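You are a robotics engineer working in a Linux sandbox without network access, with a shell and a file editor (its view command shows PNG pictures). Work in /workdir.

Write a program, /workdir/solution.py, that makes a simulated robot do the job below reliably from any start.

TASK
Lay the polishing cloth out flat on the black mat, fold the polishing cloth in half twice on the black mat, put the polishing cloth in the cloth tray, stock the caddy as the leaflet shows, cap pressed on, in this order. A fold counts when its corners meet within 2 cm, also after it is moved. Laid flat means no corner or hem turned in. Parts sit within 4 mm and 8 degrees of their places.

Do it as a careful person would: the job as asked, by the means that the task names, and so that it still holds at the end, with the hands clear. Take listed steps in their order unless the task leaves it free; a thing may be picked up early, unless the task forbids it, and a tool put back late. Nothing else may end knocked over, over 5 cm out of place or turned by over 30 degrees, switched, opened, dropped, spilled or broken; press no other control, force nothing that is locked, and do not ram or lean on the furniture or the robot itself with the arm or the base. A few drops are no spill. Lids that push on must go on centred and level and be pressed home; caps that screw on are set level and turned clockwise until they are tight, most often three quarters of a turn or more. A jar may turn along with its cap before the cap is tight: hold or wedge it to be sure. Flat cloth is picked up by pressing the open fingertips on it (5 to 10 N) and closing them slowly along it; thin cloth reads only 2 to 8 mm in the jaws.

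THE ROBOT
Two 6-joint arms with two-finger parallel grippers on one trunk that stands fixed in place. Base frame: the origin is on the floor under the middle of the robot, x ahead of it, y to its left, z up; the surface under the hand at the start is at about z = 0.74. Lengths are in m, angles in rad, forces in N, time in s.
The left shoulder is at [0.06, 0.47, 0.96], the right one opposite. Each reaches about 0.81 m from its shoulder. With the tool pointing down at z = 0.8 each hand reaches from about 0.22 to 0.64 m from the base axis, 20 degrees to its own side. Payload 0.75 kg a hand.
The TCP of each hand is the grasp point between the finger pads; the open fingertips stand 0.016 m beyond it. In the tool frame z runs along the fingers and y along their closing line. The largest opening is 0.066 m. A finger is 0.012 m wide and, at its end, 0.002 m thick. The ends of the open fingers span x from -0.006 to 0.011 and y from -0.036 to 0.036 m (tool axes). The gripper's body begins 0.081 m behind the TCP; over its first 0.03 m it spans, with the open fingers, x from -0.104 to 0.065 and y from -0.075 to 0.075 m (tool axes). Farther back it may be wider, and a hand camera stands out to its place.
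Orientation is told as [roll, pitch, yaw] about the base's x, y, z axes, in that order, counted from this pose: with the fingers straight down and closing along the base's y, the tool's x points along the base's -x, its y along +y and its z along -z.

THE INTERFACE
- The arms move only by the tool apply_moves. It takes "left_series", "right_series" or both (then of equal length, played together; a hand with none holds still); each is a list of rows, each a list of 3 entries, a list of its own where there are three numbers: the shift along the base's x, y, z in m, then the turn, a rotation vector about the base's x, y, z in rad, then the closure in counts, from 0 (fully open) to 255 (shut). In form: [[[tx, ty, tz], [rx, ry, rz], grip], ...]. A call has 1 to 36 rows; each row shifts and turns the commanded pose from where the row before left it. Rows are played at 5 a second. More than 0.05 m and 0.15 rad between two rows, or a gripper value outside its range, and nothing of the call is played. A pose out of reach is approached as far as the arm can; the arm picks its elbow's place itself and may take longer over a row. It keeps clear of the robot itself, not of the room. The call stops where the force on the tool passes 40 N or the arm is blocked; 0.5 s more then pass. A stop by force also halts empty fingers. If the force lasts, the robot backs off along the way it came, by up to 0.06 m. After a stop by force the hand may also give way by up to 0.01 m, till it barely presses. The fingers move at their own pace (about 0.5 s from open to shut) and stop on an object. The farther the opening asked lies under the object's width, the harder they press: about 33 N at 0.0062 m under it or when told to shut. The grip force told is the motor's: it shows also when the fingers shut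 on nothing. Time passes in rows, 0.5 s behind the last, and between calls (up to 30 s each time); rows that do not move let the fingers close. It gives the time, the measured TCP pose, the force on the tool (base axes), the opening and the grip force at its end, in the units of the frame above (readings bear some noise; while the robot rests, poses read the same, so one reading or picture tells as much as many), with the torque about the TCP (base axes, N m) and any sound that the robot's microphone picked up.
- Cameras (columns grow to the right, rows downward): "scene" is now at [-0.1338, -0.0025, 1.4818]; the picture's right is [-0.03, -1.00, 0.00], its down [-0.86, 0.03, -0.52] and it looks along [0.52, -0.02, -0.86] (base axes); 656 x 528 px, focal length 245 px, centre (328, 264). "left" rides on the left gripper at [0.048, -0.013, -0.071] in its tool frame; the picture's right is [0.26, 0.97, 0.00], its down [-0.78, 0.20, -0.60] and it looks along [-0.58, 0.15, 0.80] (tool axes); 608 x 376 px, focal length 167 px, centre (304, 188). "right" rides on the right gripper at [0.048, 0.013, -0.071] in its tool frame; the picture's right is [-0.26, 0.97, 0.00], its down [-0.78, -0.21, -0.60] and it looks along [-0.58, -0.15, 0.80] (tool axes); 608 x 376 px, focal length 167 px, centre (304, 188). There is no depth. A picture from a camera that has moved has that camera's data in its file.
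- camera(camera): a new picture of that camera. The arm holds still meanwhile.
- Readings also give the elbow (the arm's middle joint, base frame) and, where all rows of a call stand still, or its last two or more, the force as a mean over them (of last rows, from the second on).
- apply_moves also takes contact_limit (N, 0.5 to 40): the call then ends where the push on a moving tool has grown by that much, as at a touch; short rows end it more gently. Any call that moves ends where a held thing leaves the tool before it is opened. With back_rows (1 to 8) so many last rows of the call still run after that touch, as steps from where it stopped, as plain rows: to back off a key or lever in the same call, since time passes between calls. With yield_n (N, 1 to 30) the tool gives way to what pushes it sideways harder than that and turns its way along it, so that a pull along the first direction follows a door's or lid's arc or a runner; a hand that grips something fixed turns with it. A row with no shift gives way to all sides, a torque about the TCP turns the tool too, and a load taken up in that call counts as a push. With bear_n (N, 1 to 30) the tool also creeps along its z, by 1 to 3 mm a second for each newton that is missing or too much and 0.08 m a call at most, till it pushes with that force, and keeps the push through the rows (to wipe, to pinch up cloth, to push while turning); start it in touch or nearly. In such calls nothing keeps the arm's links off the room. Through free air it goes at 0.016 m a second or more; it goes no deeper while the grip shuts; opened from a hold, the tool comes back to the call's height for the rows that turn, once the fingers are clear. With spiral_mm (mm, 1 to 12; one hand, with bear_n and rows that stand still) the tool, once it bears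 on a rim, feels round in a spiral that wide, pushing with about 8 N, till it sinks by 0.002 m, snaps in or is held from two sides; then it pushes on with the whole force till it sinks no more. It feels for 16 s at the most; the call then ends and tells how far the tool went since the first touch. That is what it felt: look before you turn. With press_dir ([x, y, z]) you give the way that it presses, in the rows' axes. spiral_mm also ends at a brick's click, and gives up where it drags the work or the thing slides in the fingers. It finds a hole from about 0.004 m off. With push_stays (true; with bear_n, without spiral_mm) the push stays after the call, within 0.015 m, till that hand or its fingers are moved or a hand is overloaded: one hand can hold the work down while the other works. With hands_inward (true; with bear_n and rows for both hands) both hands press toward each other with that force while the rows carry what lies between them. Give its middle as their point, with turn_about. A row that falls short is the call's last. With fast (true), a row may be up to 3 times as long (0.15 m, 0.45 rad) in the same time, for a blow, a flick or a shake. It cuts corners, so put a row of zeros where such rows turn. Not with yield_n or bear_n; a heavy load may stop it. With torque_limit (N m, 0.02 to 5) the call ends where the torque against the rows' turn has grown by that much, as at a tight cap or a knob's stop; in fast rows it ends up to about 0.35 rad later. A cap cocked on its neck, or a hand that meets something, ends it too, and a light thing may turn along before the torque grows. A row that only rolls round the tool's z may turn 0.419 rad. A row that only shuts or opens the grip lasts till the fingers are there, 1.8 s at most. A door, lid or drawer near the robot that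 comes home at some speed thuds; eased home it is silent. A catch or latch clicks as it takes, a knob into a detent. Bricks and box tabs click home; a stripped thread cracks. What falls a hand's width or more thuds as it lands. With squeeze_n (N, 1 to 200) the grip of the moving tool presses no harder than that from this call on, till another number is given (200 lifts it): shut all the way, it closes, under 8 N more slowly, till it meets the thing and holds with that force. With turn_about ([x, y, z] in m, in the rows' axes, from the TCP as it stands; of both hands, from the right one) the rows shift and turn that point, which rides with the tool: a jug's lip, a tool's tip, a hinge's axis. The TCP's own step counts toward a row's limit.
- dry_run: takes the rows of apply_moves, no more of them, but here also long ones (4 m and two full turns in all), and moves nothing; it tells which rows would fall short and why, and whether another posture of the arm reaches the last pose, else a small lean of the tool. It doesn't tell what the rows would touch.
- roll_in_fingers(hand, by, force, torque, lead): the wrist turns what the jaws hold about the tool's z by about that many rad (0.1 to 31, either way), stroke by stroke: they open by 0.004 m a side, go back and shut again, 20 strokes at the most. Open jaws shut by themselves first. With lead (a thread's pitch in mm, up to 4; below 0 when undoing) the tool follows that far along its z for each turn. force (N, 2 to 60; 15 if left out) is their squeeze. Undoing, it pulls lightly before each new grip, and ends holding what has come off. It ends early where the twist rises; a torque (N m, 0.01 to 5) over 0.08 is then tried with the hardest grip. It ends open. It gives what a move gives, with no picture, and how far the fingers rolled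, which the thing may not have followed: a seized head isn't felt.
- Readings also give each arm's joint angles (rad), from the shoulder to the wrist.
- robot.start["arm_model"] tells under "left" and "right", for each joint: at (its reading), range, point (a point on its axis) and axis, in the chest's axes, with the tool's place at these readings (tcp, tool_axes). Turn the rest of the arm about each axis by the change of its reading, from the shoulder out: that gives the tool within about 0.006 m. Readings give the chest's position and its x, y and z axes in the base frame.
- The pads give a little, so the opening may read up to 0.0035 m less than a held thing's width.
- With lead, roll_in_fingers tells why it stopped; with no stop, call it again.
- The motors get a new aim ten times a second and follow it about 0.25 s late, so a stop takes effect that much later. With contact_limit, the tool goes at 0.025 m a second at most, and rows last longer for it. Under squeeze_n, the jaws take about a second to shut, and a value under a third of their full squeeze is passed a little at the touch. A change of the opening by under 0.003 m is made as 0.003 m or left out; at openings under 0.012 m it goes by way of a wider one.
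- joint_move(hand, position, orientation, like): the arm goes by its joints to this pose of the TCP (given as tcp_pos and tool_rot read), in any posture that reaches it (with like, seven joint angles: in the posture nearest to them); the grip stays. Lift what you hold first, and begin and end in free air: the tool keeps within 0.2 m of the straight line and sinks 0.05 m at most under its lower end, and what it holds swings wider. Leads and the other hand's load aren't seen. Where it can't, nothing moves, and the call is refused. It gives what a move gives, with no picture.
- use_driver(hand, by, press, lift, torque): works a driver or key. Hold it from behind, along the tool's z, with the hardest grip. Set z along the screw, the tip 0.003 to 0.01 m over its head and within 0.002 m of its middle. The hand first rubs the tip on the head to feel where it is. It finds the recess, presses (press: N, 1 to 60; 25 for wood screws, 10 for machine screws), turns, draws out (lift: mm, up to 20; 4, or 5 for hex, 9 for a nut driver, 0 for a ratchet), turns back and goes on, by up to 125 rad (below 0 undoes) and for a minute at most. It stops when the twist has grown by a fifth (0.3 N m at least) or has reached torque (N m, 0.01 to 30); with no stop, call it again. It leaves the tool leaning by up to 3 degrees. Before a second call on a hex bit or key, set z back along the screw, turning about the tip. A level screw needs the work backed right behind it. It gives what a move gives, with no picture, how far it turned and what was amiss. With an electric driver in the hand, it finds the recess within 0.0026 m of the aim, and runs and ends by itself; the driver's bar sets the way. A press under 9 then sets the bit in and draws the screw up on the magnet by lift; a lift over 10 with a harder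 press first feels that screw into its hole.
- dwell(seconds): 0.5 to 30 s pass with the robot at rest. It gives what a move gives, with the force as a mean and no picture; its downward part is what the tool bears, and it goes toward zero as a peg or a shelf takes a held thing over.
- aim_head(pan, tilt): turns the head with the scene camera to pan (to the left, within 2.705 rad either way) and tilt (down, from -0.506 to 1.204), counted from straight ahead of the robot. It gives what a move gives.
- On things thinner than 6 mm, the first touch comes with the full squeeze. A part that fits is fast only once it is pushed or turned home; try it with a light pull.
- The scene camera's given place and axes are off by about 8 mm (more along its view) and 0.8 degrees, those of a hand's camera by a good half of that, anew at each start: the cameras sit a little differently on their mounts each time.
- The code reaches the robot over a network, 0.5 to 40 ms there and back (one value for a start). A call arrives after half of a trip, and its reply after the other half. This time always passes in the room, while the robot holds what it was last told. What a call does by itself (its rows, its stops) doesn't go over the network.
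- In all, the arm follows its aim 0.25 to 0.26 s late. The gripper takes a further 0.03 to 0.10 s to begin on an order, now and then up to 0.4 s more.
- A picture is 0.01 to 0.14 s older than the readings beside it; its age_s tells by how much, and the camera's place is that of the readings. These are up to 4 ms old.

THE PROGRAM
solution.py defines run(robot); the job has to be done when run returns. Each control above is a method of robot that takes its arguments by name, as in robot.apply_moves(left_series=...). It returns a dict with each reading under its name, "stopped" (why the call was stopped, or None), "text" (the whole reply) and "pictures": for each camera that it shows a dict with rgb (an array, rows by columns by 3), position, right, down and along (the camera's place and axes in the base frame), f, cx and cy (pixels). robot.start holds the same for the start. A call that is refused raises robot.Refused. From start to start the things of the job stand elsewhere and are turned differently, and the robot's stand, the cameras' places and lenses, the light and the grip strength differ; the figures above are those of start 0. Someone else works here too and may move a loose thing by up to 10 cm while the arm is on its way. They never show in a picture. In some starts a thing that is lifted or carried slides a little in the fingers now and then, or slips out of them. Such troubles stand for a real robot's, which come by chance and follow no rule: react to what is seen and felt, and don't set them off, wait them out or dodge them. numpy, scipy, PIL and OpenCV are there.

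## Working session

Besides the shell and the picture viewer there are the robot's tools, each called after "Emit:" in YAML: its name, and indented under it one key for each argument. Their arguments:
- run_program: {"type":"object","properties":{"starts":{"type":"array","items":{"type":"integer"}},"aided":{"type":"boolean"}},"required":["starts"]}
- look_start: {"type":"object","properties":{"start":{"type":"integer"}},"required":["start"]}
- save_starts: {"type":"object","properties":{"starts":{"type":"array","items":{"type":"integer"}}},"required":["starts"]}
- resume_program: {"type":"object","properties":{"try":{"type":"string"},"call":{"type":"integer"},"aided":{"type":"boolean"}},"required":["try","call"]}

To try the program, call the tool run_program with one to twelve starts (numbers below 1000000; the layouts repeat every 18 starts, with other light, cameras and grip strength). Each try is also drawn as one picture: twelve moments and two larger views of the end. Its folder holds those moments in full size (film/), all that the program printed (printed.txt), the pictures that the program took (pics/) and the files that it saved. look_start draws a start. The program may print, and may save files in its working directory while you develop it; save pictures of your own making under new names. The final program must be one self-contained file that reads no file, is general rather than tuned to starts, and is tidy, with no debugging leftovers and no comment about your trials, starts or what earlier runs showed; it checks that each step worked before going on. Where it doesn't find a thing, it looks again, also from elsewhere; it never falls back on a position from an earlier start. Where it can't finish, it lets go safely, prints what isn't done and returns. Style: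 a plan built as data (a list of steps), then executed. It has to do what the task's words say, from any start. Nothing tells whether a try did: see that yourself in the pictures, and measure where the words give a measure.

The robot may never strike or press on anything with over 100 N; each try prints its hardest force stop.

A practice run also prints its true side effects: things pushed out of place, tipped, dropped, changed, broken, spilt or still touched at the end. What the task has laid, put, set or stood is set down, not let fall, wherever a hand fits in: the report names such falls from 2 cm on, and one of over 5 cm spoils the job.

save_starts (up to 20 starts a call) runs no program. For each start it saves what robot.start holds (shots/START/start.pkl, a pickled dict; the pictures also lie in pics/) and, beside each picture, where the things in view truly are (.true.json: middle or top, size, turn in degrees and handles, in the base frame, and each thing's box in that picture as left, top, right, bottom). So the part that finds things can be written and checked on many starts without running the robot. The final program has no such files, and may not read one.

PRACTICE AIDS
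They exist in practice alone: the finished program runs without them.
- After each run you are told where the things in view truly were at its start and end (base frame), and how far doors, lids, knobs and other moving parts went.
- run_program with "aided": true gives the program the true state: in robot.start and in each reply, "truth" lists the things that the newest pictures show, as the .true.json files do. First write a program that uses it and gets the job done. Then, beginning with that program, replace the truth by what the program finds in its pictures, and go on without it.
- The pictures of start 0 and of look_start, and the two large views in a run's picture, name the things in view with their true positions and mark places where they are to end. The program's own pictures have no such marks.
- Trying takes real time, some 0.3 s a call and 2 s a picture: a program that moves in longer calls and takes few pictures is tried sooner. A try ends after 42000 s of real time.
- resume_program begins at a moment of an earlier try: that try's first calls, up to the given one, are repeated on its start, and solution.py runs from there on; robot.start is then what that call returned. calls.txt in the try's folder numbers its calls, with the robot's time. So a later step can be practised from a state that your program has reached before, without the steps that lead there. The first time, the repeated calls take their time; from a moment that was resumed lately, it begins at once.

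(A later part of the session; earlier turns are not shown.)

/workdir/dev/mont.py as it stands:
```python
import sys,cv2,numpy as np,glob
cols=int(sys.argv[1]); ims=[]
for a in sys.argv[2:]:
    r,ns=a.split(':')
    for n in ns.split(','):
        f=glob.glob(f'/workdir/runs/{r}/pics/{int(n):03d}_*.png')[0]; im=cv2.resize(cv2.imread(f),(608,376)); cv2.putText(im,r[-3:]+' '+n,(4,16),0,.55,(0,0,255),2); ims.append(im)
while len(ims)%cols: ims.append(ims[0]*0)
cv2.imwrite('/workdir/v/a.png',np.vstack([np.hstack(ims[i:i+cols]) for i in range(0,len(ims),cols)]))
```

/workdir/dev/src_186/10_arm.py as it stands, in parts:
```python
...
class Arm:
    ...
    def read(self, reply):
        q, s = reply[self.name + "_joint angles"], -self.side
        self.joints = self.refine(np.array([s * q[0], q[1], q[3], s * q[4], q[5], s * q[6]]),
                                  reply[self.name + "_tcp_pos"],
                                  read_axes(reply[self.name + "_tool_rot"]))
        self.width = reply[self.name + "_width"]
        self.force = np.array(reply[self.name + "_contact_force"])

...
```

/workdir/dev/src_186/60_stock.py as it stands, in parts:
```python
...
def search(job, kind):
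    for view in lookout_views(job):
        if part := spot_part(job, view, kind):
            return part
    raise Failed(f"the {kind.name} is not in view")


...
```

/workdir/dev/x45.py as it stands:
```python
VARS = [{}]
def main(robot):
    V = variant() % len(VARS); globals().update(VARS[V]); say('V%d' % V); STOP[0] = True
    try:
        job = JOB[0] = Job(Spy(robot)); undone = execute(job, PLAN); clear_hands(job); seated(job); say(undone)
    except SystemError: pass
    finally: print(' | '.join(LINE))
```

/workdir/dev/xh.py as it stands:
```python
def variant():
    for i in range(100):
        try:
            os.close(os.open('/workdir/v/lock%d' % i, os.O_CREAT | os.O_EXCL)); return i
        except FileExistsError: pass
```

```bash
cd /workdir && cat dev/src/45_fold.py
```

```text
# ---------------------------------------------------------------- folding

RIDGE_OPENING = 0.043
RIDGE_WIDTH = 0.016
# The least and the greatest sides of the cloth after so many clean folds.
FOLDED_SIDES = {1: ((0.135, 0.28), (0.163, 0.323)), 2: ((0.135, 0.14), (0.175, 0.185))}
FOLDED_TOP = MAT_TOP + 0.008
# Corners that are seen farther apart than this do not meet, whatever the picture's error.
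CORNERS_MEET = 0.0225
# Place along x, height and tilt of the fingertips while the hanging halves are drawn down on the mat.
LAY_HALVES = ((0.56, 0.168, 0.55), (0.555, 0.150, 0.55), (0.50, 0.132, 0.50), (0.44, 0.112, 0.38),
              (0.39, 0.085, 0.22), (0.34, 0.048, 0.08), (0.30, 0.015, 0.0))
# The arch lies so far from the strip's end and from its hems, and is raised between two openings.
ARCH_ALONG = 0.045
ARCH_INSET = 0.034
ARCH_OPENINGS = 0.056, 0.040, 0.035
TUNNEL_ROOM = 0.004
HEM_SLOPE = 0.60
HEM_OPENING = 0.032
HEM_DEPTH = 0.042
SPINE_ALONG = 0.042
SPINE_INNER = 0.03
ROLLED_WRIST = np.array([0.0, 0.0, 0.0, 1.5, 0.0, 0.0])
# Share of the way and height of the fingertips while a fold is turned over, and each hand's roll and bend.
FLIP = ((0.06, 0.032, (0.3, 0.55), (0.6, 1.3)), (0.16, 0.058, (0.75, 0.35), (0.95, 0.85)),
        (0.28, 0.080, (1.2, 0.15), (1.3, 0.45)), (0.45, 0.090, (1.65, -0.03), (1.65, -0.03)),
        (0.64, 0.080, (2.0, -0.2), (2.0, -0.2)), (0.79, 0.062, (2.3, -0.4), (2.3, -0.4)),
        (0.91, 0.040, (2.7, -0.6), (2.75, -0.6)), (1.0, 0.016, (np.pi, -0.75), (np.pi, -0.8)))
# How far the corner that the left hand holds reaches from the fingertips, along the strip and out from it:
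# the least and the most as it is seen in the jaws, and as it then comes to lie.
FLAP_ALONG = (0.027, 0.053), (0.026, 0.052)
FLAP_OUT = (0.027, 0.044), (0.027, 0.048)
# From the left fingertips to the strip's far end, where no slack is left to push that end on.
TAUT_STRIP = 0.2435
RELEASE = 0.016
# From the left hand's landing place: the right hand strokes so far inward, the left one so far along and out.
SMOOTHING = 0.07, 0.106
CORNER_STROKE = (0.018, 0.006), (0.021, 0.022)
FOLD_OPENING = 0.04
# Depth and rise of the finger that goes in under the last fold.
UNDER_FOLD = (-0.008, 0.0), (0.005, 0.0), (0.013, 0.002)
# Share of the way to the tray's rim, share of the turn, height and slope of the fingertips that tow the cloth.
TOW_ROUND = ((0.2, 0.2, 0.025, 0.68), (0.45, 0.5, 0.034, 0.78), (0.7, 0.8, 0.047, 0.82), (1.0, 1.0, 0.058, 0.88))
# Way past the tray's middle, height and slope.
TOW_IN = ((-0.04, 0.052, 1.0), (0.02, 0.026, 1.2), (0.054, 0.02, 1.3))


def tip_pose(tip, axes):
    return tip - axes @ FINGERTIP, axes


def come_down(rig, poses, force=PINCH_FORCE):
    """Brings the fingertips to their poses just above the cloth, and presses them on it."""
    if rig.follow({arm: [pose] for arm, pose in poses.items()}, 0.018):
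        raise Failed("a hand struck something")
    rig.settle(poses, 0.0007, 4)
    rig.press(poses, force)


def close_slowly(rig, shifts, width, rows):
    rig.nudge(shifts, closure(width), rows)
    rig.open_to(shifts, width)


def raise_ridge(rig, cloth):
    """Both hands gather a ridge on the line that halves the cloth between its near and its far edge."""
    holds = []
    for arm in rig.arms.values():
        out = arm.side * cloth.leftward
        point = cloth.rim(cloth.centre, out) - 0.022 * out
        point = (cloth.rim(point, cloth.ahead) + cloth.rim(point, -cloth.ahead)) / 2 + 0.002 * cloth.ahead
        holds.append(Hold(arm, point, bearing(-out), 0.35))
        arm.grip = closure(RIDGE_OPENING)
    rig.swing({h.arm: (h.pose(0.05)[0] + [0.0, 0.02 * h.arm.side, 0.0], h.pose()[1]) for h in holds})
    come_down(rig, {hold.arm: hold.pose(0.007) for hold in holds})
    for width in (RIDGE_WIDTH, 0.0):
        close_slowly(rig, {hold.arm: 0 * UP for hold in holds}, width, 7)
        rig.ease(rig.arms.values())
    return holds


def folded_cloth(job, folds):
    """The cloth in the head's picture, where it has the shape of so many clean folds."""
    cloth = Cloth(job.overview(), job.room, MAT_TOP + 0.004 * folds)
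    sides, (least, greatest) = np.sort(cloth.sides), FOLDED_SIDES[folds]
    probe(job.rig, 'shape', (*sides, cloth.area))  # DBG
    if (sides < least).any() or (sides > greatest).any() or cloth.area < 0.75 * sides.prod():
        raise Failed("the cloth's corners do not meet")
    return cloth


def fold_once(job):
    rig = job.rig
    cloth = Cloth(job.overview(), job.room)
    if cloth.hems.min() < 0.275:
        raise Failed("the cloth no longer lies flat")
    holds = raise_ridge(rig, cloth)
    probe(rig, 'ridge')  # DBG
    if any(hold.arm.width < CLOTH_IN_JAWS for hold in holds):
        spread(rig, {hold.arm: 0 * UP for hold in holds})
        raise Failed("the fingers did not get the cloth's middle")
    hang_and_lay(rig, holds, LAY_HALVES)
    rig.open_to(rig.arms.values(), 0.03)
    folded_cloth(job, 1)


def turn_strip(job):
    """Turns the halved cloth's hems to the left."""
    cloth = folded_cloth(job, 1)
    swivel(job, cloth, cloth.yaw, np.pi / 2)
    cloth = folded_cloth(job, 1)
    if cloth.sides[0] < cloth.sides[1] or abs(cloth.yaw) > 0.2:
        raise Failed("the halved cloth has not turned with the fingers")


def side_axes(side, inward, slope):
    """Fingers that point inward and down by `slope`, one above the other, the camera to their left
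    (`side` 1) or to their right (-1)."""
    z, x = np.cos(slope) * inward - np.sin(slope) * UP, side * np.cross(UP, inward)
    return np.stack([x, np.cross(z, x), z], 1)


def cloth_at(view, points):
    return is_yellowish(colours_at(view.rgb, view.pixels(points)))


def tunnel(view, mouth, along):
    """Where along the hem a fingertip has most room under the arch, and how much."""
    spots, heights = np.arange(-0.024, 0.036, 0.0005), np.arange(-0.012, 0.03, 0.0005)
    cloth = cloth_at(view, mouth + spots[:, None, None] * along + heights[:, None] * UP)
    roof = ndimage.median_filter(heights[cloth.argmax(1)], 5)
    floor = np.interp(spots, spots[[0, -1]], [np.median(roof[:8]), np.median(roof[-8:])])
    room = ndimage.gaussian_filter1d(ndimage.minimum_filter1d(roof - floor, 21), 2)
    best = np.argmax(np.where(np.abs(spots) < 0.014, room, -1.0))
    return spots[best], room[best]


def feel_mat(rig, arm, pose, opening):
    """Comes down from a pose till the lower finger touches; gives the fingertips' mean height there."""
    rig.follow({arm: [pose]}, 0.008)
    rig.settle({arm: pose}, 0.001, 2)
    rig.press([arm], 3.0, FINGERTIP - np.sign(pose[1][2, 1]) * np.array([0.0, opening / 2 + 0.002, 0.0]))
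    height = arm.tip[2]
    probe(rig, 'felt', height - (pose[0] + pose[1] @ FINGERTIP)[2] + 0.004)  # DBG
    rig.ease([arm])
    return height


def raise_arch(rig, arch, mouth, along, force):
    """The right hand gathers the cloth till the left one sees under both layers.
    Gives the arch's place along the hem, or None where it does not rise."""
    right = rig.right
    right.grip = closure(ARCH_OPENINGS[0])
    rig.swing({right: arch.pose(0.05)})
    come_down(rig, {right: arch.pose(0.006)}, force)
    for opening in ARCH_OPENINGS[1:]:
        close_slowly(rig, {right: 0 * UP}, opening, 7)
        aside, room = tunnel(rig.look(rig.left), mouth - 0.003 * np.cross(UP, along), along)
        probe(rig, 'front', (aside, room, mouth, along))  # DBG
        if room > TUNNEL_ROOM:
            return aside
    rig.nudge({right: 0 * UP}, closure(ARCH_OPENINGS[0]), 7)
    rig.ease([right])
    return None


def holds_both_layers(rig, tip, axes, along):
    """Raises the left hand a little: it must hold cloth, and the mat under it must be bare."""
    left, out = rig.left, np.cross(UP, along)
    beneath = at_height(tip, MAT_TOP + 0.002) + np.array(
        [a * along + b * out for a in np.linspace(-0.003, 0.009, 6) for b in np.linspace(-0.012, 0.004, 6)])
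    rig.follow({left: [tip_pose(tip + 0.012 * along + 0.02 * UP, axes)]}, 0.015)
    left_behind = cloth_at(rig.look(left), beneath).mean()
    probe(rig, 'lifted', (left_behind,))  # DBG
    return left_behind < 0.3 and left.width > CLOTH_IN_JAWS


def take_hems(rig, strip, along, force):
    """The right hand arches both layers near the strip's end; the left one reaches in under the arch.
    Tells whether it has got both."""
    left, right, out = rig.left, rig.right, np.cross(UP, along)
    hem = strip.rim(strip.corners[0] + ARCH_ALONG * along - 0.03 * out, out)
    middle = at_height(strip.rim(hem - ARCH_INSET * out, -along), MAT_TOP) + ARCH_ALONG * along
    arch = Hold(right, middle + 0.003 * UP, bearing(out), 0.58)
    axes, mouth = side_axes(1, -out, HEM_SLOPE), middle + ARCH_INSET * out
    tip = mouth - HEM_DEPTH * out + (HEM_OPENING / 2 + 0.005) * np.cos(HEM_SLOPE) * UP
    lookout = tip_pose(mouth - 0.028 * along + 0.02 * out + 0.022 * UP, axes)
    left.grip = closure(HEM_OPENING)
    if left.joints[4] > 0:
        rig.take_posture(left, left.inverse(*tip_pose(tip + [0.02, 0.07, 0.1], axes), ROLLED_WRIST))
    rig.follow({left: [lookout]}, 0.018)
    aside = raise_arch(rig, arch, mouth, along, force)
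    if aside is None:
        return False
    tip = tip + aside * along
    outside = tip_pose(tip + (HEM_DEPTH + 0.019) * out + 0.004 * UP, axes)
    tip = at_height(tip, feel_mat(rig, left, outside, HEM_OPENING) + 0.001)
    for pose in (tip_pose(tip + back * out, axes) for back in np.linspace(HEM_DEPTH + 0.002, 0.0, 5)):
        rig.follow({left: [pose]}, 0.008)
        rig.settle({left: pose}, 0.001, 2)
    probe(rig, 'in')  # DBG
    rig.ease([right])
    rig.follow({right: [(right.place + 0.065 * UP - 0.04 * out, right.pose[1])]}, 0.015)
    rig.open_to([right], OPENING)
    for width in (0.016, 0.007, 0.0):
        close_slowly(rig, {left: 0 * UP}, width, 3)
    if holds_both_layers(rig, tip, axes, along):
        rig.follow({left: [tip_pose(tip + 0.005 * along, axes)]}, 0.01)
        return True
    rig.follow({left: [tip_pose(tip - 0.004 * along, axes)]}, 0.01)
    rig.open_to([left], HEM_OPENING)
    rig.follow({left: [outside]}, 0.01)
    return False


def scoop_fold(rig, arm, nose, out, axes, thick, inner, shift):
    """One fingertip presses on the layers `inner` behind a fold, the other scoops the fold up."""
    outer = 0.012
    axes = turn(np.cross(UP, out) * np.arcsin(0.6 * thick / (inner + outer))) @ axes
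    point = at_height(nose + (outer - inner) / 2 * out, MAT_TOP + 0.7 * thick)
    arm.grip = closure(inner + outer)
    rig.swing({arm: arm.within_reach(point + 0.06 * UP, axes)})
    come_down(rig, {arm: arm.within_reach(point + 0.007 * UP, axes)})
    close_slowly(rig, {arm: -shift * out}, 0.0, 7)
    rig.ease([arm])
    if arm.width < CLOTH_IN_JAWS:
        raise Failed("the fingers did not pick the fold up")


def flip_pose(arm, tip, out, roll, bend):
    """Fingers that hold the cloth from the side, bent against its plane, and rolled over with it."""
    return tip_pose(tip, turn(roll * out) @ side_axes(arm.side, -arm.side * out, bend))


def flip_route(arm, out, goal):
    """A hand's poses in an arc to the goal, rolling as far as its wrist allows."""
    stations = [(at_height(arm.tip + share * (goal - arm.tip), MAT_TOP + height), *hands[HANDS.index(arm.name)])
                for share, height, *hands in FLIP]
    end, _, last_bend = stations[-1]
    for most in np.arange(np.pi, 2.4, -0.04):
        last = flip_pose(arm, end, out, most, last_bend)
        joints = arm.inverse(*last, arm.joints)
        if joints is not None and joints[2] > 0.6 and -2.92 < joints[5] < 1.0:
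            arc = [flip_pose(arm, tip, out, min(roll, most - 0.15), bend) for tip, roll, bend in stations[:-1]]
            return arc + [last]
    raise Failed("the far end of the halved cloth is out of reach")


def edge_beyond(view, points, way):
    """How far the cloth's edge lies beyond some points along it, at each of them."""
    steps = np.arange(-0.025, 0.025, 0.0005)
    return np.where(cloth_at(view, points[:, None] + steps[:, None] * way), steps, steps[0]).max(1)


def held_flap(rig):
    """How far the corner in the left jaws will lie from the fingertips, as the right hand's camera sees it."""
    view, tip, (aside, _, back) = rig.look(rig.right), rig.left.tip, -rig.left.pose[1].T
    end = 0.04 + np.median(edge_beyond(view, tip + 0.04 * aside + np.outer(np.arange(0.0, 0.016, 0.002), back), aside))
    hem = 0.03 + edge_beyond(view, tip + 0.03 * back + np.outer(np.arange(-0.01, 0.025, 0.001), aside), back).max()
    probe(rig, 'flap', (end, hem, rig.left.pose))  # DBG
    note('seen', *mm([end, hem]))  # DBG
    return np.array([np.interp(end, *FLAP_ALONG), np.interp(hem, *FLAP_OUT)])


def sight_far_end(rig, corner, along):
    """The strip's far corner, sighted along its edge: the head sees it too far off where it curls up."""
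    out = np.cross(UP, along)
    rig.swing({rig.right: rig.right.within_reach(corner - 0.11 * out + 0.1 * UP, tool_axes(bearing(out), 0.75))})
    rig.call("dwell", seconds=0.5)
    edge = corner - np.outer(np.arange(0.008, 0.03, 0.002), out)
    beyond = np.median(edge_beyond(rig.look(rig.right), edge, along))
    probe(rig, 'sighted', (corner + beyond * along, corner))  # DBG
    return corner + beyond * along if abs(beyond) < 0.02 else corner


def settled_corner(tip, sighted, drawn, along):
    """Where the far corner will lie: the scoop has drawn it aside and back, and slack will push it on."""
    creep = 0.7 * (TAUT_STRIP - (sighted - tip) @ along) + 0.55 * drawn
    return sighted + drawn * np.cross(UP, along) + np.clip(creep, -0.009, 0.008) * along


def turn_over(rig, along, corner, flap):
    """Both hands take the strip's end over to its far corner, and line it up with the hems below.
    Gives the place that the left one is to come down at."""
    out, aside = np.cross(UP, along), 0.0
    landing = at_height(corner - flap @ [along, out], rig.left.tip[2])
    way, crease = unit(landing - rig.left.tip), (landing + rig.left.tip) / 2
    routes = {arm: flip_route(arm, out, arm.tip + 2 * (crease - arm.tip) @ way * way) for arm in rig.arms.values()}
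    for first in range(0, len(FLIP), 2):
        if first == len(FLIP) - 2:
            hem = corner - np.outer(np.arange(0.02, 0.06, 0.002), along)
            rig.call("dwell", seconds=0.5)
            aside = np.clip(np.median(edge_beyond(rig.look(rig.left), hem - 0.001 * UP, out)), -0.008, 0.008)
            probe(rig, 'hem', aside)  # DBG
        legs = {arm: [(place + aside * out, axes) for place, axes in route[first:first + 2]]
                for arm, route in routes.items()}
        if rig.follow(legs, 0.018):
            raise Failed("the hands were stopped while they turned the fold over")
    rig.settle({arm: leg[-1] for arm, leg in legs.items()}, 0.001, 2)
    return landing + aside * out


def draw_out(rig, arm):
    """Opens the jaws a little and draws the fingers out from between the layers."""
    rig.open_to([arm], RELEASE)
    rig.follow({arm: [(arm.place - 0.055 * arm.pose[1][:, 2], arm.pose[1])]}, 0.01)


def roll_back(rig, arm):
    rig.follow({arm: [(arm.place + [-0.04, 0.02 * arm.side, 0.09], arm.pose[1] @ rot_z(0.6 * arm.side))]})


def corner_stroke(arm, start, along, axes):
    """The fingertips' poses over the corner, swung round where the shoulder would meet its end."""
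    points = [start + a * along + b * np.cross(UP, along) for a, b in CORNER_STROKE]
    for swung in (rot_z(yaw) @ axes @ rot_z(0.3) for yaw in np.arange(0.0, 0.5, 0.05)):
        if all(arm.inverse(*tip_pose(point - 0.012 * UP, swung), arm.joints) is not None for point in points):
            return [tip_pose(point, swung) for point in points]
    return None


def smooth_out(rig, landing, along):
    """The left hand holds the hems down while the right one lets go and strokes the slack away from them;
    the right one then holds the cloth down while the left one lets go and strokes the corner flat."""
    left, right, start, out = rig.left, rig.right, at_height(landing, MAT_TOP + 0.009), np.cross(UP, along)
    axes = left.pose[1]
    rig.settle({left: tip_pose(start, axes)}, 0.001, 2)
    rig.press([left], 5.0)
    draw_out(rig, right)
    roll_back(rig, right)
    probe(rig, 'pinned')  # DBG
    stroke(rig, {right: [tip_pose(start - gone * out, tool_axes(bearing(out), 0.58)) for gone in SMOOTHING]})
    come_down(rig, {right: tip_pose(start - 0.08 * out + 0.008 * UP, right.pose[1])})
    probe(rig, 'smooth')  # DBG
    rig.ease([left])
    rig.follow({left: [(left.place + 0.008 * UP, axes)]}, 0.008)
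    draw_out(rig, left)
    probe(rig, 'free')  # DBG
    if corner := corner_stroke(left, start, along, axes):
        left.grip = closure(0.004)
        rig.follow({left: [(corner[0][0] + 0.04 * UP, corner[0][1])]})
        slide(rig, {left: corner})
    probe(rig, 'ironed')  # DBG
    roll_back(rig, left)
    rig.ease([right])


def fold_again(job):
    rig = job.rig
    for attempt in range(3):
        strip = folded_cloth(job, 1)
        if attempt:
            swivel(job, strip, strip.yaw + np.pi / 2, np.pi / 2)
            strip = folded_cloth(job, 1)
        along = unit(at_height(strip.corners[3] - strip.corners[0], 0.0))
        probe(rig, 'before', strip.corners)  # DBG
        if take_hems(rig, strip, along, PINCH_FORCE + 2 * attempt):
            break
    else:
        raise Failed("the fingers did not get both layers of the halved cloth")
    out = np.cross(UP, along)
    flap = held_flap(rig)
    far = Cloth(rig.look(), job.room, MAT_TOP + 0.004).corners[3]
    note('flap', *mm(flap))  # DBG
    sighted = sight_far_end(rig, far, along)
    end = strip.rim(strip.corners[1] + 0.03 * (along + out), -along)
    scoop_fold(rig, rig.right, strip.rim(end + SPINE_ALONG * along, -out), -out, tool_axes(bearing(-along), 0.25),
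               0.003, SPINE_INNER, SPINE_INNER / 2 - 0.001)
    moved = Cloth(rig.look(), job.room, MAT_TOP + 0.004).corners[3]
    probe(rig, 'spine', np.array([moved] * 4))  # DBG
    note('creep', mm((settled_corner(rig.left.tip, sighted, (moved - far) @ out, along) - sighted) @ along))  # DBG
    landing = turn_over(rig, along, settled_corner(rig.left.tip, sighted, (moved - far) @ out, along), flap)
    probe(rig, 'held', landing)  # DBG
    job.fold_heading = bearing(along)
    smooth_out(rig, landing, along)
    folded_cloth(job, 2)


def grip_fold(rig, nose, inward, slope):
    """The right hand takes a round fold by its faces, with its lower finger under the bulge."""
    arm, axes = rig.right, side_axes(1, inward, slope)
    tip = nose + (FOLD_OPENING / 2 + 0.002) * axes[:, 1]
    arm.grip = closure(FOLD_OPENING)
    above = arm.inverse(*tip_pose(tip - 0.03 * inward + 0.1 * UP, axes))
    if above is None:
        raise Failed("the folded cloth is out of reach")
    rig.take_posture(arm, above if above[4] < 0 else flipped(above))
    outside = tip_pose(tip - 0.016 * inward + 0.007 * UP, axes)
    tip = at_height(tip, feel_mat(rig, arm, outside, FOLD_OPENING) + 0.001)
    for pose in (tip_pose(tip + depth * inward + rise * UP, axes) for depth, rise in UNDER_FOLD):
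        rig.follow({arm: [pose]}, 0.008)
        rig.settle({arm: pose}, 0.001, 1)
    probe(rig, 'under')  # DBG
    for width in (0.026, 0.013, 0.0):
        close_slowly(rig, {arm: 0 * UP}, width, 3)
    if arm.width < CLOTH_IN_JAWS:
        raise Failed("the fingers did not pick the fold up")


def tow_route(start, way, tray, yaw):
    """Places, headings and slopes of the fingertips that swing the cloth round behind them and over the rim."""
    onward, last = heading(yaw - np.pi / 2), yaw + 1.48
    rim = tray - TRAY_SIDE / 2 * onward
    bend = np.array([min(rim[0], start[0]) - 0.09 * np.cos(way), start[1] + 0.3 * (rim[1] - start[1]), 0.0])
    route = [(at_height((1 - s) ** 2 * start + 2 * s * (1 - s) * bend + s ** 2 * rim, TABLE + height),
              way + turned * (last - way), slope) for s, turned, height, slope in TOW_ROUND]
    route += [(at_height(tray + gone * onward, TABLE + height), last, slope) for gone, height, slope in TOW_IN]
    return [station for station in route[:-1] if (station[0] - start) @ onward > 0] + route[-1:]


def tow_pose(arm, tip, way, slope):
    """The fingers' pose at a station, less steep where the wrist would meet its end."""
    for less in np.arange(0.0, 0.5, 0.03):
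        pose = tip_pose(tip, side_axes(1, heading(way), slope - less))
        joints = arm.inverse(*pose, arm.joints)
        if joints is not None and 0.0 < joints[5] < 2.9:
            return pose
    raise Failed("the tray is out of reach")


def put_in_tray(job):
    """Tows the cloth by its last fold, so that its layers lie on each other all the way."""
    rig, arm = job.rig, job.rig.right
    view = job.overview()
    cloth, (tray, yaw) = Cloth(view, job.room, FOLDED_TOP), job.find_tray(view)
    inward = max(quarters(cloth.yaw), key=lambda n: n @ heading(job.fold_heading))
    across = np.cross(UP, inward)
    ends = [cloth.rim(cloth.centre + aside * across, -inward) for aside in (-0.035, 0.035)]
    way = bearing(np.cross(ends[1] - ends[0], UP))
    nose = at_height(cloth.rim(cloth.centre, -inward), MAT_TOP)
    near_tray = np.abs((nose - 0.1 * inward - tray) @ rot_z(yaw))[:2].max() < TRAY_SIDE / 2 + 0.04
    grip_fold(rig, nose, heading(way), 1.0 if near_tray else HEM_SLOPE)
    probe(rig, 'picked')  # DBG
    for tip, job.fold_heading, slope in tow_route(arm.tip, way, tray, yaw):
        convey(rig, {arm: tow_pose(arm, tip, job.fold_heading, slope)}, 0.015)
        probe(rig, 'tow')  # DBG
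    rig.open_to([arm], 0.03)
    rig.nudge({arm: -0.12 * arm.pose[1][:, 2]}, rows=8)
    view = job.overview()
    cloth, (tray, yaw) = Cloth(view, job.room, FOLDED_TOP), job.find_tray(view)
    if np.abs((cloth.outline - tray) @ rot_z(yaw))[:, :2].max() > TRAY_SIDE / 2 + 0.012:
        raise Failed("the cloth does not lie within the tray")


def check_corners(job):
    """Looks from close above whether the cloth's four corners still meet in the tray."""
    arm, cloth, along = job.rig.right, folded_cloth(job, 2), heading(job.fold_heading)
    corner = max(cloth.corners, key=lambda corner: corner @ (along + np.cross(UP, along)))
    arm.grip = 0
    view = job.look_from(arm, arm.within_reach(corner + 0.029 * UP, tool_axes(job.fold_heading - 0.75 * np.pi, 0.15)))
    corners = layer_corners(view, corner, along)
    probe_corners(job, view, corner, corners)  # DBG
    if any(apart(*pair) > CORNERS_MEET for pair in itertools.combinations(corners, 2)):
        raise Failed("the cloth's corners do not meet")
```

```bash
cd /workdir && python3 - <<'E'
import glob,re
rows=[]
for d in sorted(glob.glob('runs/17[3-7]_*')+glob.glob('runs/18[0-3]_*')):
    s=int(d.split('start')[1]); t=open(d+'/printed.txt',errors='ignore').read()
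    f=re.search(r'f2@\d+ x (\S+) (\S+) (\S+) y (\S+) (\S+) (\S+) W(\d+)',t); y=re.search(r'tray@\d+ x (\S+) (\S+) (\S+) y (\S+) (\S+) (\S+) W(\d+)',t)
    if f: rows.append((s%18,d[5:],f.groups(),y.groups() if y else None))
for r in sorted(rows): print(r[0],r[1],' '.join(r[2]),'|',' '.join(r[3]) if r[3] else '')
E
grep -n "def report\|def corners_note\|W%" dev/xc.py dev/xh.py dev/dbg.py dev/x45.py | head
```

```text
0 173_start684 2 -1 -1 -1 -3 -1 7 | 
0 175_start702 7 10 17 4 6 -3 18 | -2 -2 0 8 14 13 15
0 175_start720 5 12 17 2 -3 0 17 | 0 10 0 3 4 5 11
0 175_start738 0 4 7 7 5 5 10 | -5 0 -3 2 1 0 7
0 177_start756 7 0 0 2 2 6 9 | -2 -2 -8 7 -2 -7 15
1 173_start685 5 3 4 0 -4 -15 16 | 1 4 5 3 3 -2 7
1 175_start703 4 10 6 3 4 2 11 | -1 -2 -5 5 10 5 11
1 177_start757 6 14 13 2 -11 -12 18 | -1 14 4 5 10 -1 18
1 181_start775 3 22 19 3 0 -3 22 | -3 4 3 3 20 17 20
1 183_start775 4 3 7 3 3 -15 18 | -3 -2 8 4 3 2 11
2 173_start686 2 -7 -14 1 -3 -6 18 | -1 -1 -6 2 -10 -17 21
2 175_start704 6 7 12 1 1 -6 14 | 0 0 -1 6 9 5 10
2 175_start722 5 -2 4 2 4 -4 10 | -1 -4 -2 3 -3 -2 7
2 175_start740 6 7 12 2 4 -4 14 | 0 1 0 7 1 -3 10
2 177_start758 2 3 11 5 9 3 12 | -3 -6 -6 3 7 6 10
3 176_start741 6 -5 5 0 4 -9 17 | 1 -3 10 4 -7 5 18
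3 177_start759 4 1 4 2 3 -3 7 | -1 -1 -3 1 0 -1 6
4 176_start742 6 2 3 1 0 0 6 | 3 8 7 7 1 0 9
4 177_start760 3 5 8 5 6 9 13 | -3 -4 -12 4 8 6 14
4 181_start760 5 -6 -3 2 34 25 35 | -1 -31 -33 3 2 -6 34
5 176_start743 6 -5 -6 0 5 3 13 | 2 -8 -15 5 -9 -14 26
5 177_start761 4 -2 1 -1 4 -3 8 | 3 -3 1 4 3 3 6
6 176_start744 4 7 17 1 -1 -16 24 | 2 4 5 2 6 7 10
6 177_start762 4 3 6 1 -5 -3 8 | -1 10 6 3 1 -1 11
6 181_start762 4 -15 -10 2 18 17 25 | -1 -22 -28 3 -16 -17 34
6 183_start762 4 3 2 2 3 9 10 | -1 1 -9 4 3 4 11
7 176_start745 1 8 4 1 2 3 9 | -1 -1 -10 2 8 3 11
7 177_start763 6 9 8 1 -2 -3 11 | -1 1 -6 3 7 1 9
7 183_start763 0 3 9 2 -4 -9 14 | -2 7 5 -1 -1 2 9
8 176_start746 5 -5 -7 2 4 5 13 | 0 -3 -6 6 -8 -11 19
8 177_start764 1 -1 0 3 1 7 12 | -3 1 -7 1 1 3 10
8 181_start764 4 31 31 -1 -19 -27 41 | 0 17 17 3 27 23 32
8 183_start764 5 1 1 -2 2 1 6 | 1 -2 -12 5 6 0 14
9 173_start675 6 -2 3 -1 1 0 8 | 2 2 -2 6 -4 -2 10
9 176_start747 7 1 4 2 4 -12 16 | -1 -5 7 9 8 5 13
9 181_start765 2 12 19 2 -21 -27 34 | -1 24 21 3 9 7 26
9 183_start765 5 4 5 2 7 9 11 | 
10 173_start676 4 0 13 2 -2 -15 20 | -1 4 11 3 0 5 13
10 176_start748 4 2 11 1 -2 -4 13 | 1 6 3 2 -2 0 7
10 181_start766 3 15 18 1 -15 -16 24 | 1 22 13 2 8 8 24
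10 183_start766 4 -3 5 3 4 3 10 | -2 -2 -6 4 -2 -2 11
11 176_start749 3 7 11 1 -1 -1 12 | 1 3 -4 2 8 6 9
11 181_start767 0 -5 -2 3 4 6 8 | -2 -1 -3 2 -4 -4 7
11 183_start767 2 2 5 -1 -7 -5 9 | 1 8 0 2 -4 -4 10
12 173_start678 4 -5 -14 -1 -2 6 19 | 2 2 -13 2 -16 -29 34
12 176_start750 7 9 18 2 0 2 19 | 0 1 -7 6 10 10 13
12 181_start768 6 13 18 0 3 -1 19 | 1 -1 -4 4 12 12 14
12 183_start768 3 4 9 0 -11 -9 14 | 0 13 8 1 2 2 13
13 173_start679 5 -7 -5 -2 -2 -7 14 | 4 2 -1 3 -11 -13 17
13 176_start751 2 2 2 0 -2 -4 7 | 1 5 -1 2 2 4 7
13 181_start769 2 -21 -14 3 11 7 24 | -1 -13 -22 1 -17 -20 30
13 183_start769 3 0 3 3 6 -8 14 | -1 -3 7 3 -1 0 10
14 173_start680 5 3 2 1 -3 -8 10 | 0 5 4 4 -2 -4 10
14 176_start752 4 7 8 -1 -3 -12 15 | 3 7 0 3 6 -4 12
14 181_start770 3 -11 -10 2 -8 -9 17 | 0 7 -1 1 -15 -19 20
14 183_start770 4 5 9 1 0 -8 13 | 1 2 5 3 7 7 11
15 173_start681 6 7 3 0 -5 -3 9 | 2 12 5 1 2 -3 13
15 175_start699 6 5 5 -1 -4 -1 8 | 3 8 2 3 3 4 9
15 177_start753 5 -2 7 1 -8 -10 13 | 0 9 8 5 -4 -3 13
15 181_start771 6 -5 3 2 2 -1 11 | -2 -3 -10 5 -10 -14 21
15 183_start771 4 -4 -5 0 5 -1 10 | 
16 173_start682 6 6 10 1 2 -11 16 | 0 -2 1 6 7 8 9
16 175_start700 4 5 6 5 7 5 10 | -3 -5 -10 3 6 2 12
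16 177_start754 5 7 9 2 -1 -10 14 | -1 0 5 5 6 8 10
16 181_start772 5 -18 -20 1 2 4 25 | 0 -3 -7 4 -20 -24 29
16 183_start772 5 0 2 -1 2 2 6 | 
17 173_start683 4 -9 -1 -1 -2 -8 13 | 3 1 -2 2 -13 -11 16
17 175_start701 6 7 11 1 3 -4 13 | 2 2 3 6 6 6 9
17 175_start719 3 5 4 3 6 4 9 | 0 1 -1 6 6 6 8
17 175_start737 6 8 16 2 3 7 18 | 1 -2 -12 7 3 6 15
17 177_start755 6 1 1 0 1 4 8 | 3 -1 -8 5 -2 -3 14
dev/xc.py:6:def report(job, cl, on_mat):
dev/xc.py:20:        say('%s x %d %d %d y %d %d %d W%d' % (tag, *mm(d[1:, 0]), *mm(d[1:, 1]), mm(max(np.linalg.norm(a - b) for a in c for b in c))))
```

```bash
cd /workdir && ls runs/186_start785/pics | grep png | sed -n 30,46p | tr '\n' ' '; python3 dev/mont.py 3 186_start786:236,259,303,336,341 && echo ok
```

```text
154_scene.png 170_scene.png 171_scene.png 185_left.png 219_left.png 221_right.png 222_scene.png 225_right.png 241_scene.png 246_left.png 292_scene.png 293_scene.png 326_scene.png 327_scene.png 331_right.png 334_scene.png 338_left.png ok
```

View /workdir/v/a.png

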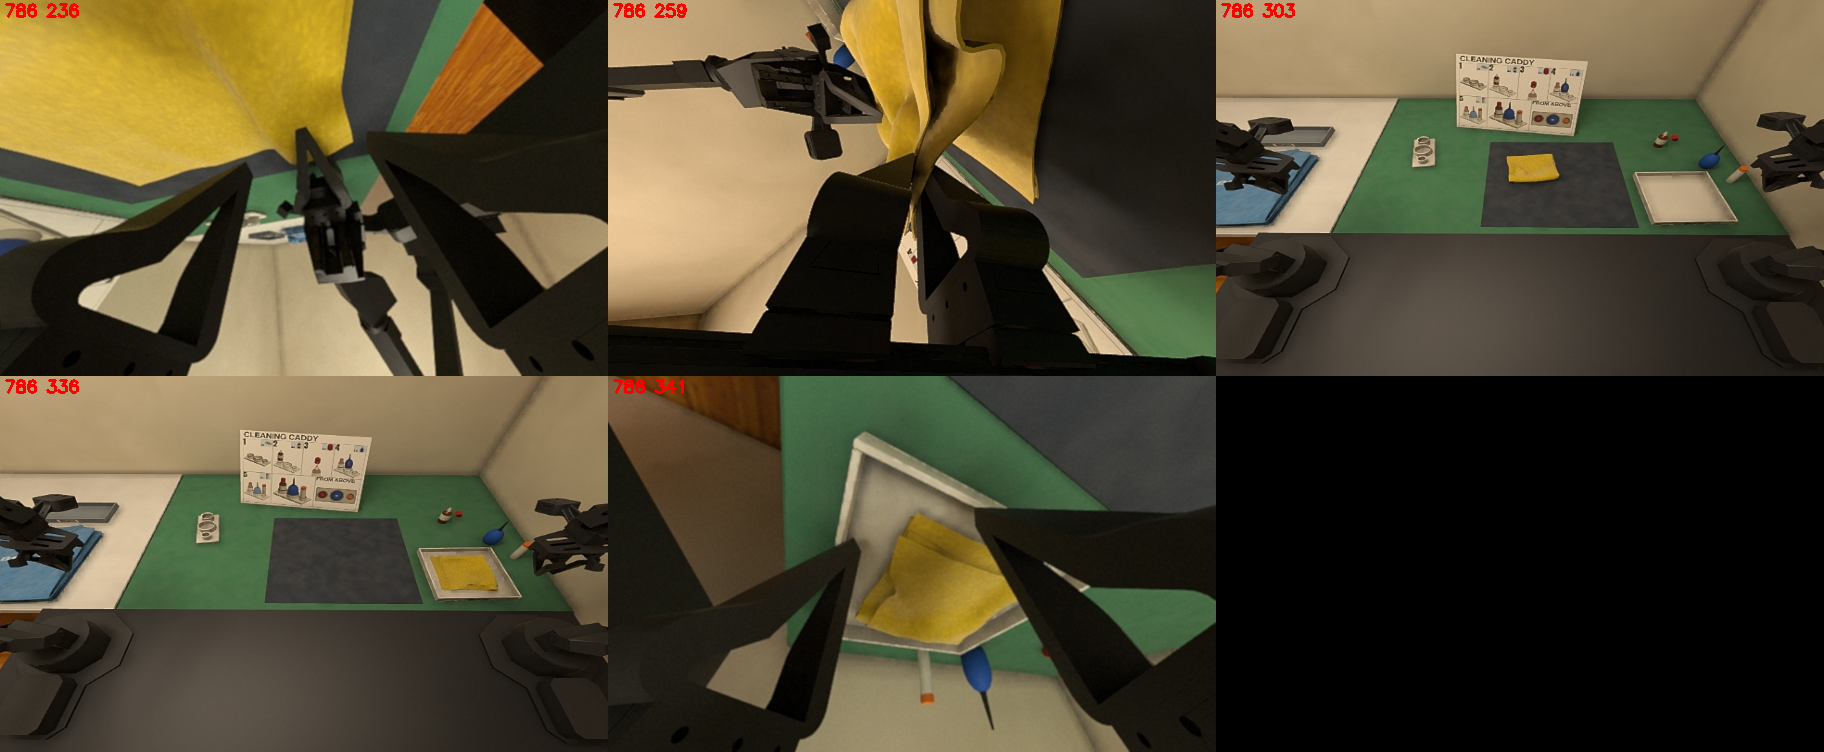

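```bash
cd /workdir && cat dev/src/70_run.py; sed -n 1,20p solution.py; cat runs/186_start784/printed.txt runs/186_start788/printed.txt; grep -a -i "thud\|sound\|heard" runs/186_start78[48]/calls.txt | head
```

```text
# ---------------------------------------------------------------- the plan

# A picture unlike all that is expected may also leave the arithmetic without an answer.
TROUBLES = Failed, ValueError, IndexError


@dataclass(frozen=True)
class Step:
    """What is done and by which function; how often it may fail; the step that the work is then
    taken up at, if not this one; and the step without which it cannot be done."""
    name: str
    action: Callable
    tries: int = 2
    back_to: str = None
    needs: str = "measure the table"


PLAN = [
    Step("measure the table", survey, needs=None),
    Step("take the caddy off the cloth", free_cloth, 3),
    Step("lay the cloth out flat", lay_flat, 3),
    Step("make room for folding", make_room, 3, needs="lay the cloth out flat"),
    Step("fold the cloth in half", fold_once, 4, "lay the cloth out flat", "lay the cloth out flat"),
    Step("turn the halved cloth", turn_strip, 3, "lay the cloth out flat", "fold the cloth in half"),
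    Step("fold the cloth in half again", fold_again, 3, "lay the cloth out flat", "turn the halved cloth"),
    Step("put the cloth in the tray", put_in_tray, 3, needs="fold the cloth in half again"),
    Step("keep the folds true in the tray", check_corners, 3, "lay the cloth out flat", "put the cloth in the tray"),
    Step("put the caddy back", put_caddy_back, 3),
    Step("put the dropper bottle in the caddy", partial(stock, kind=BOTTLE), 1),
    Step("press the cap on", partial(stock, kind=CAP), 1, needs="put the dropper bottle in the caddy"),
    Step("put the dust blower in the caddy", partial(stock, kind=BLOWER), 1),
    Step("put the swab tube in the caddy", partial(stock, kind=TUBE), 1),
    Step("stand the dust blower upright", right_blower, 1, needs="put the dust blower in the caddy"),
]


def clear_hands(job):
    """Lets go of the cloth, and takes both hands away from the table."""
    for action in (let_cloth_go, Job.park):
        try:
            action(job)
        except TROUBLES as trouble:
            print(f"While clearing the hands, {trouble}.")


def execute(job, plan):
    """Works through the plan; gives the names of the steps that are not done."""
    names = [step.name for step in plan]
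    failures, done, index = dict.fromkeys(names, 0), {None}, 0
    while index < len(plan):
        step, index = plan[index], index + 1
        if step.needs not in done:
            continue
        try:
            step.action(job)
            done.add(step.name)
            stage_end(job, step)  # DBG
        except TROUBLES as trouble:
            print(f"Could not {step.name}: {trouble}.")
            stage_end(job, step, trouble)  # DBG
            clear_hands(job)
            failures[step.name] += 1
            if failures[step.name] < step.tries:
                index = names.index(step.back_to or step.name)
                done -= set(names[index:])
    return [name for name in names if name not in done]


def run(robot):
    job = Job(robot)
    undone = execute(job, PLAN)
    clear_hands(job)
    print("Not done: " + "; ".join(undone) + "." if undone else "All done.")
"""Fold the polishing cloth, put it in its tray and stock the cleaning caddy."""
import itertools
from contextlib import suppress
from dataclasses import dataclass
from functools import partial
from operator import itemgetter
from typing import Callable

import cv2
import numpy as np
from scipy import ndimage
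from scipy.optimize import least_squares
from scipy.spatial.transform import Rotation

TABLE = 0.74
MAT_TOP = TABLE + 0.002
MAT_SIDE = 0.42
UP = np.array([0.0, 0.0, 1.0])
HANDS = ("left", "right")
first_item = itemgetter(0)
Looking again for the dropper cap: a part slipped out of the fingers.
All done.
Looking again for the dust blower: a part slipped out of the fingers.
All done.
```

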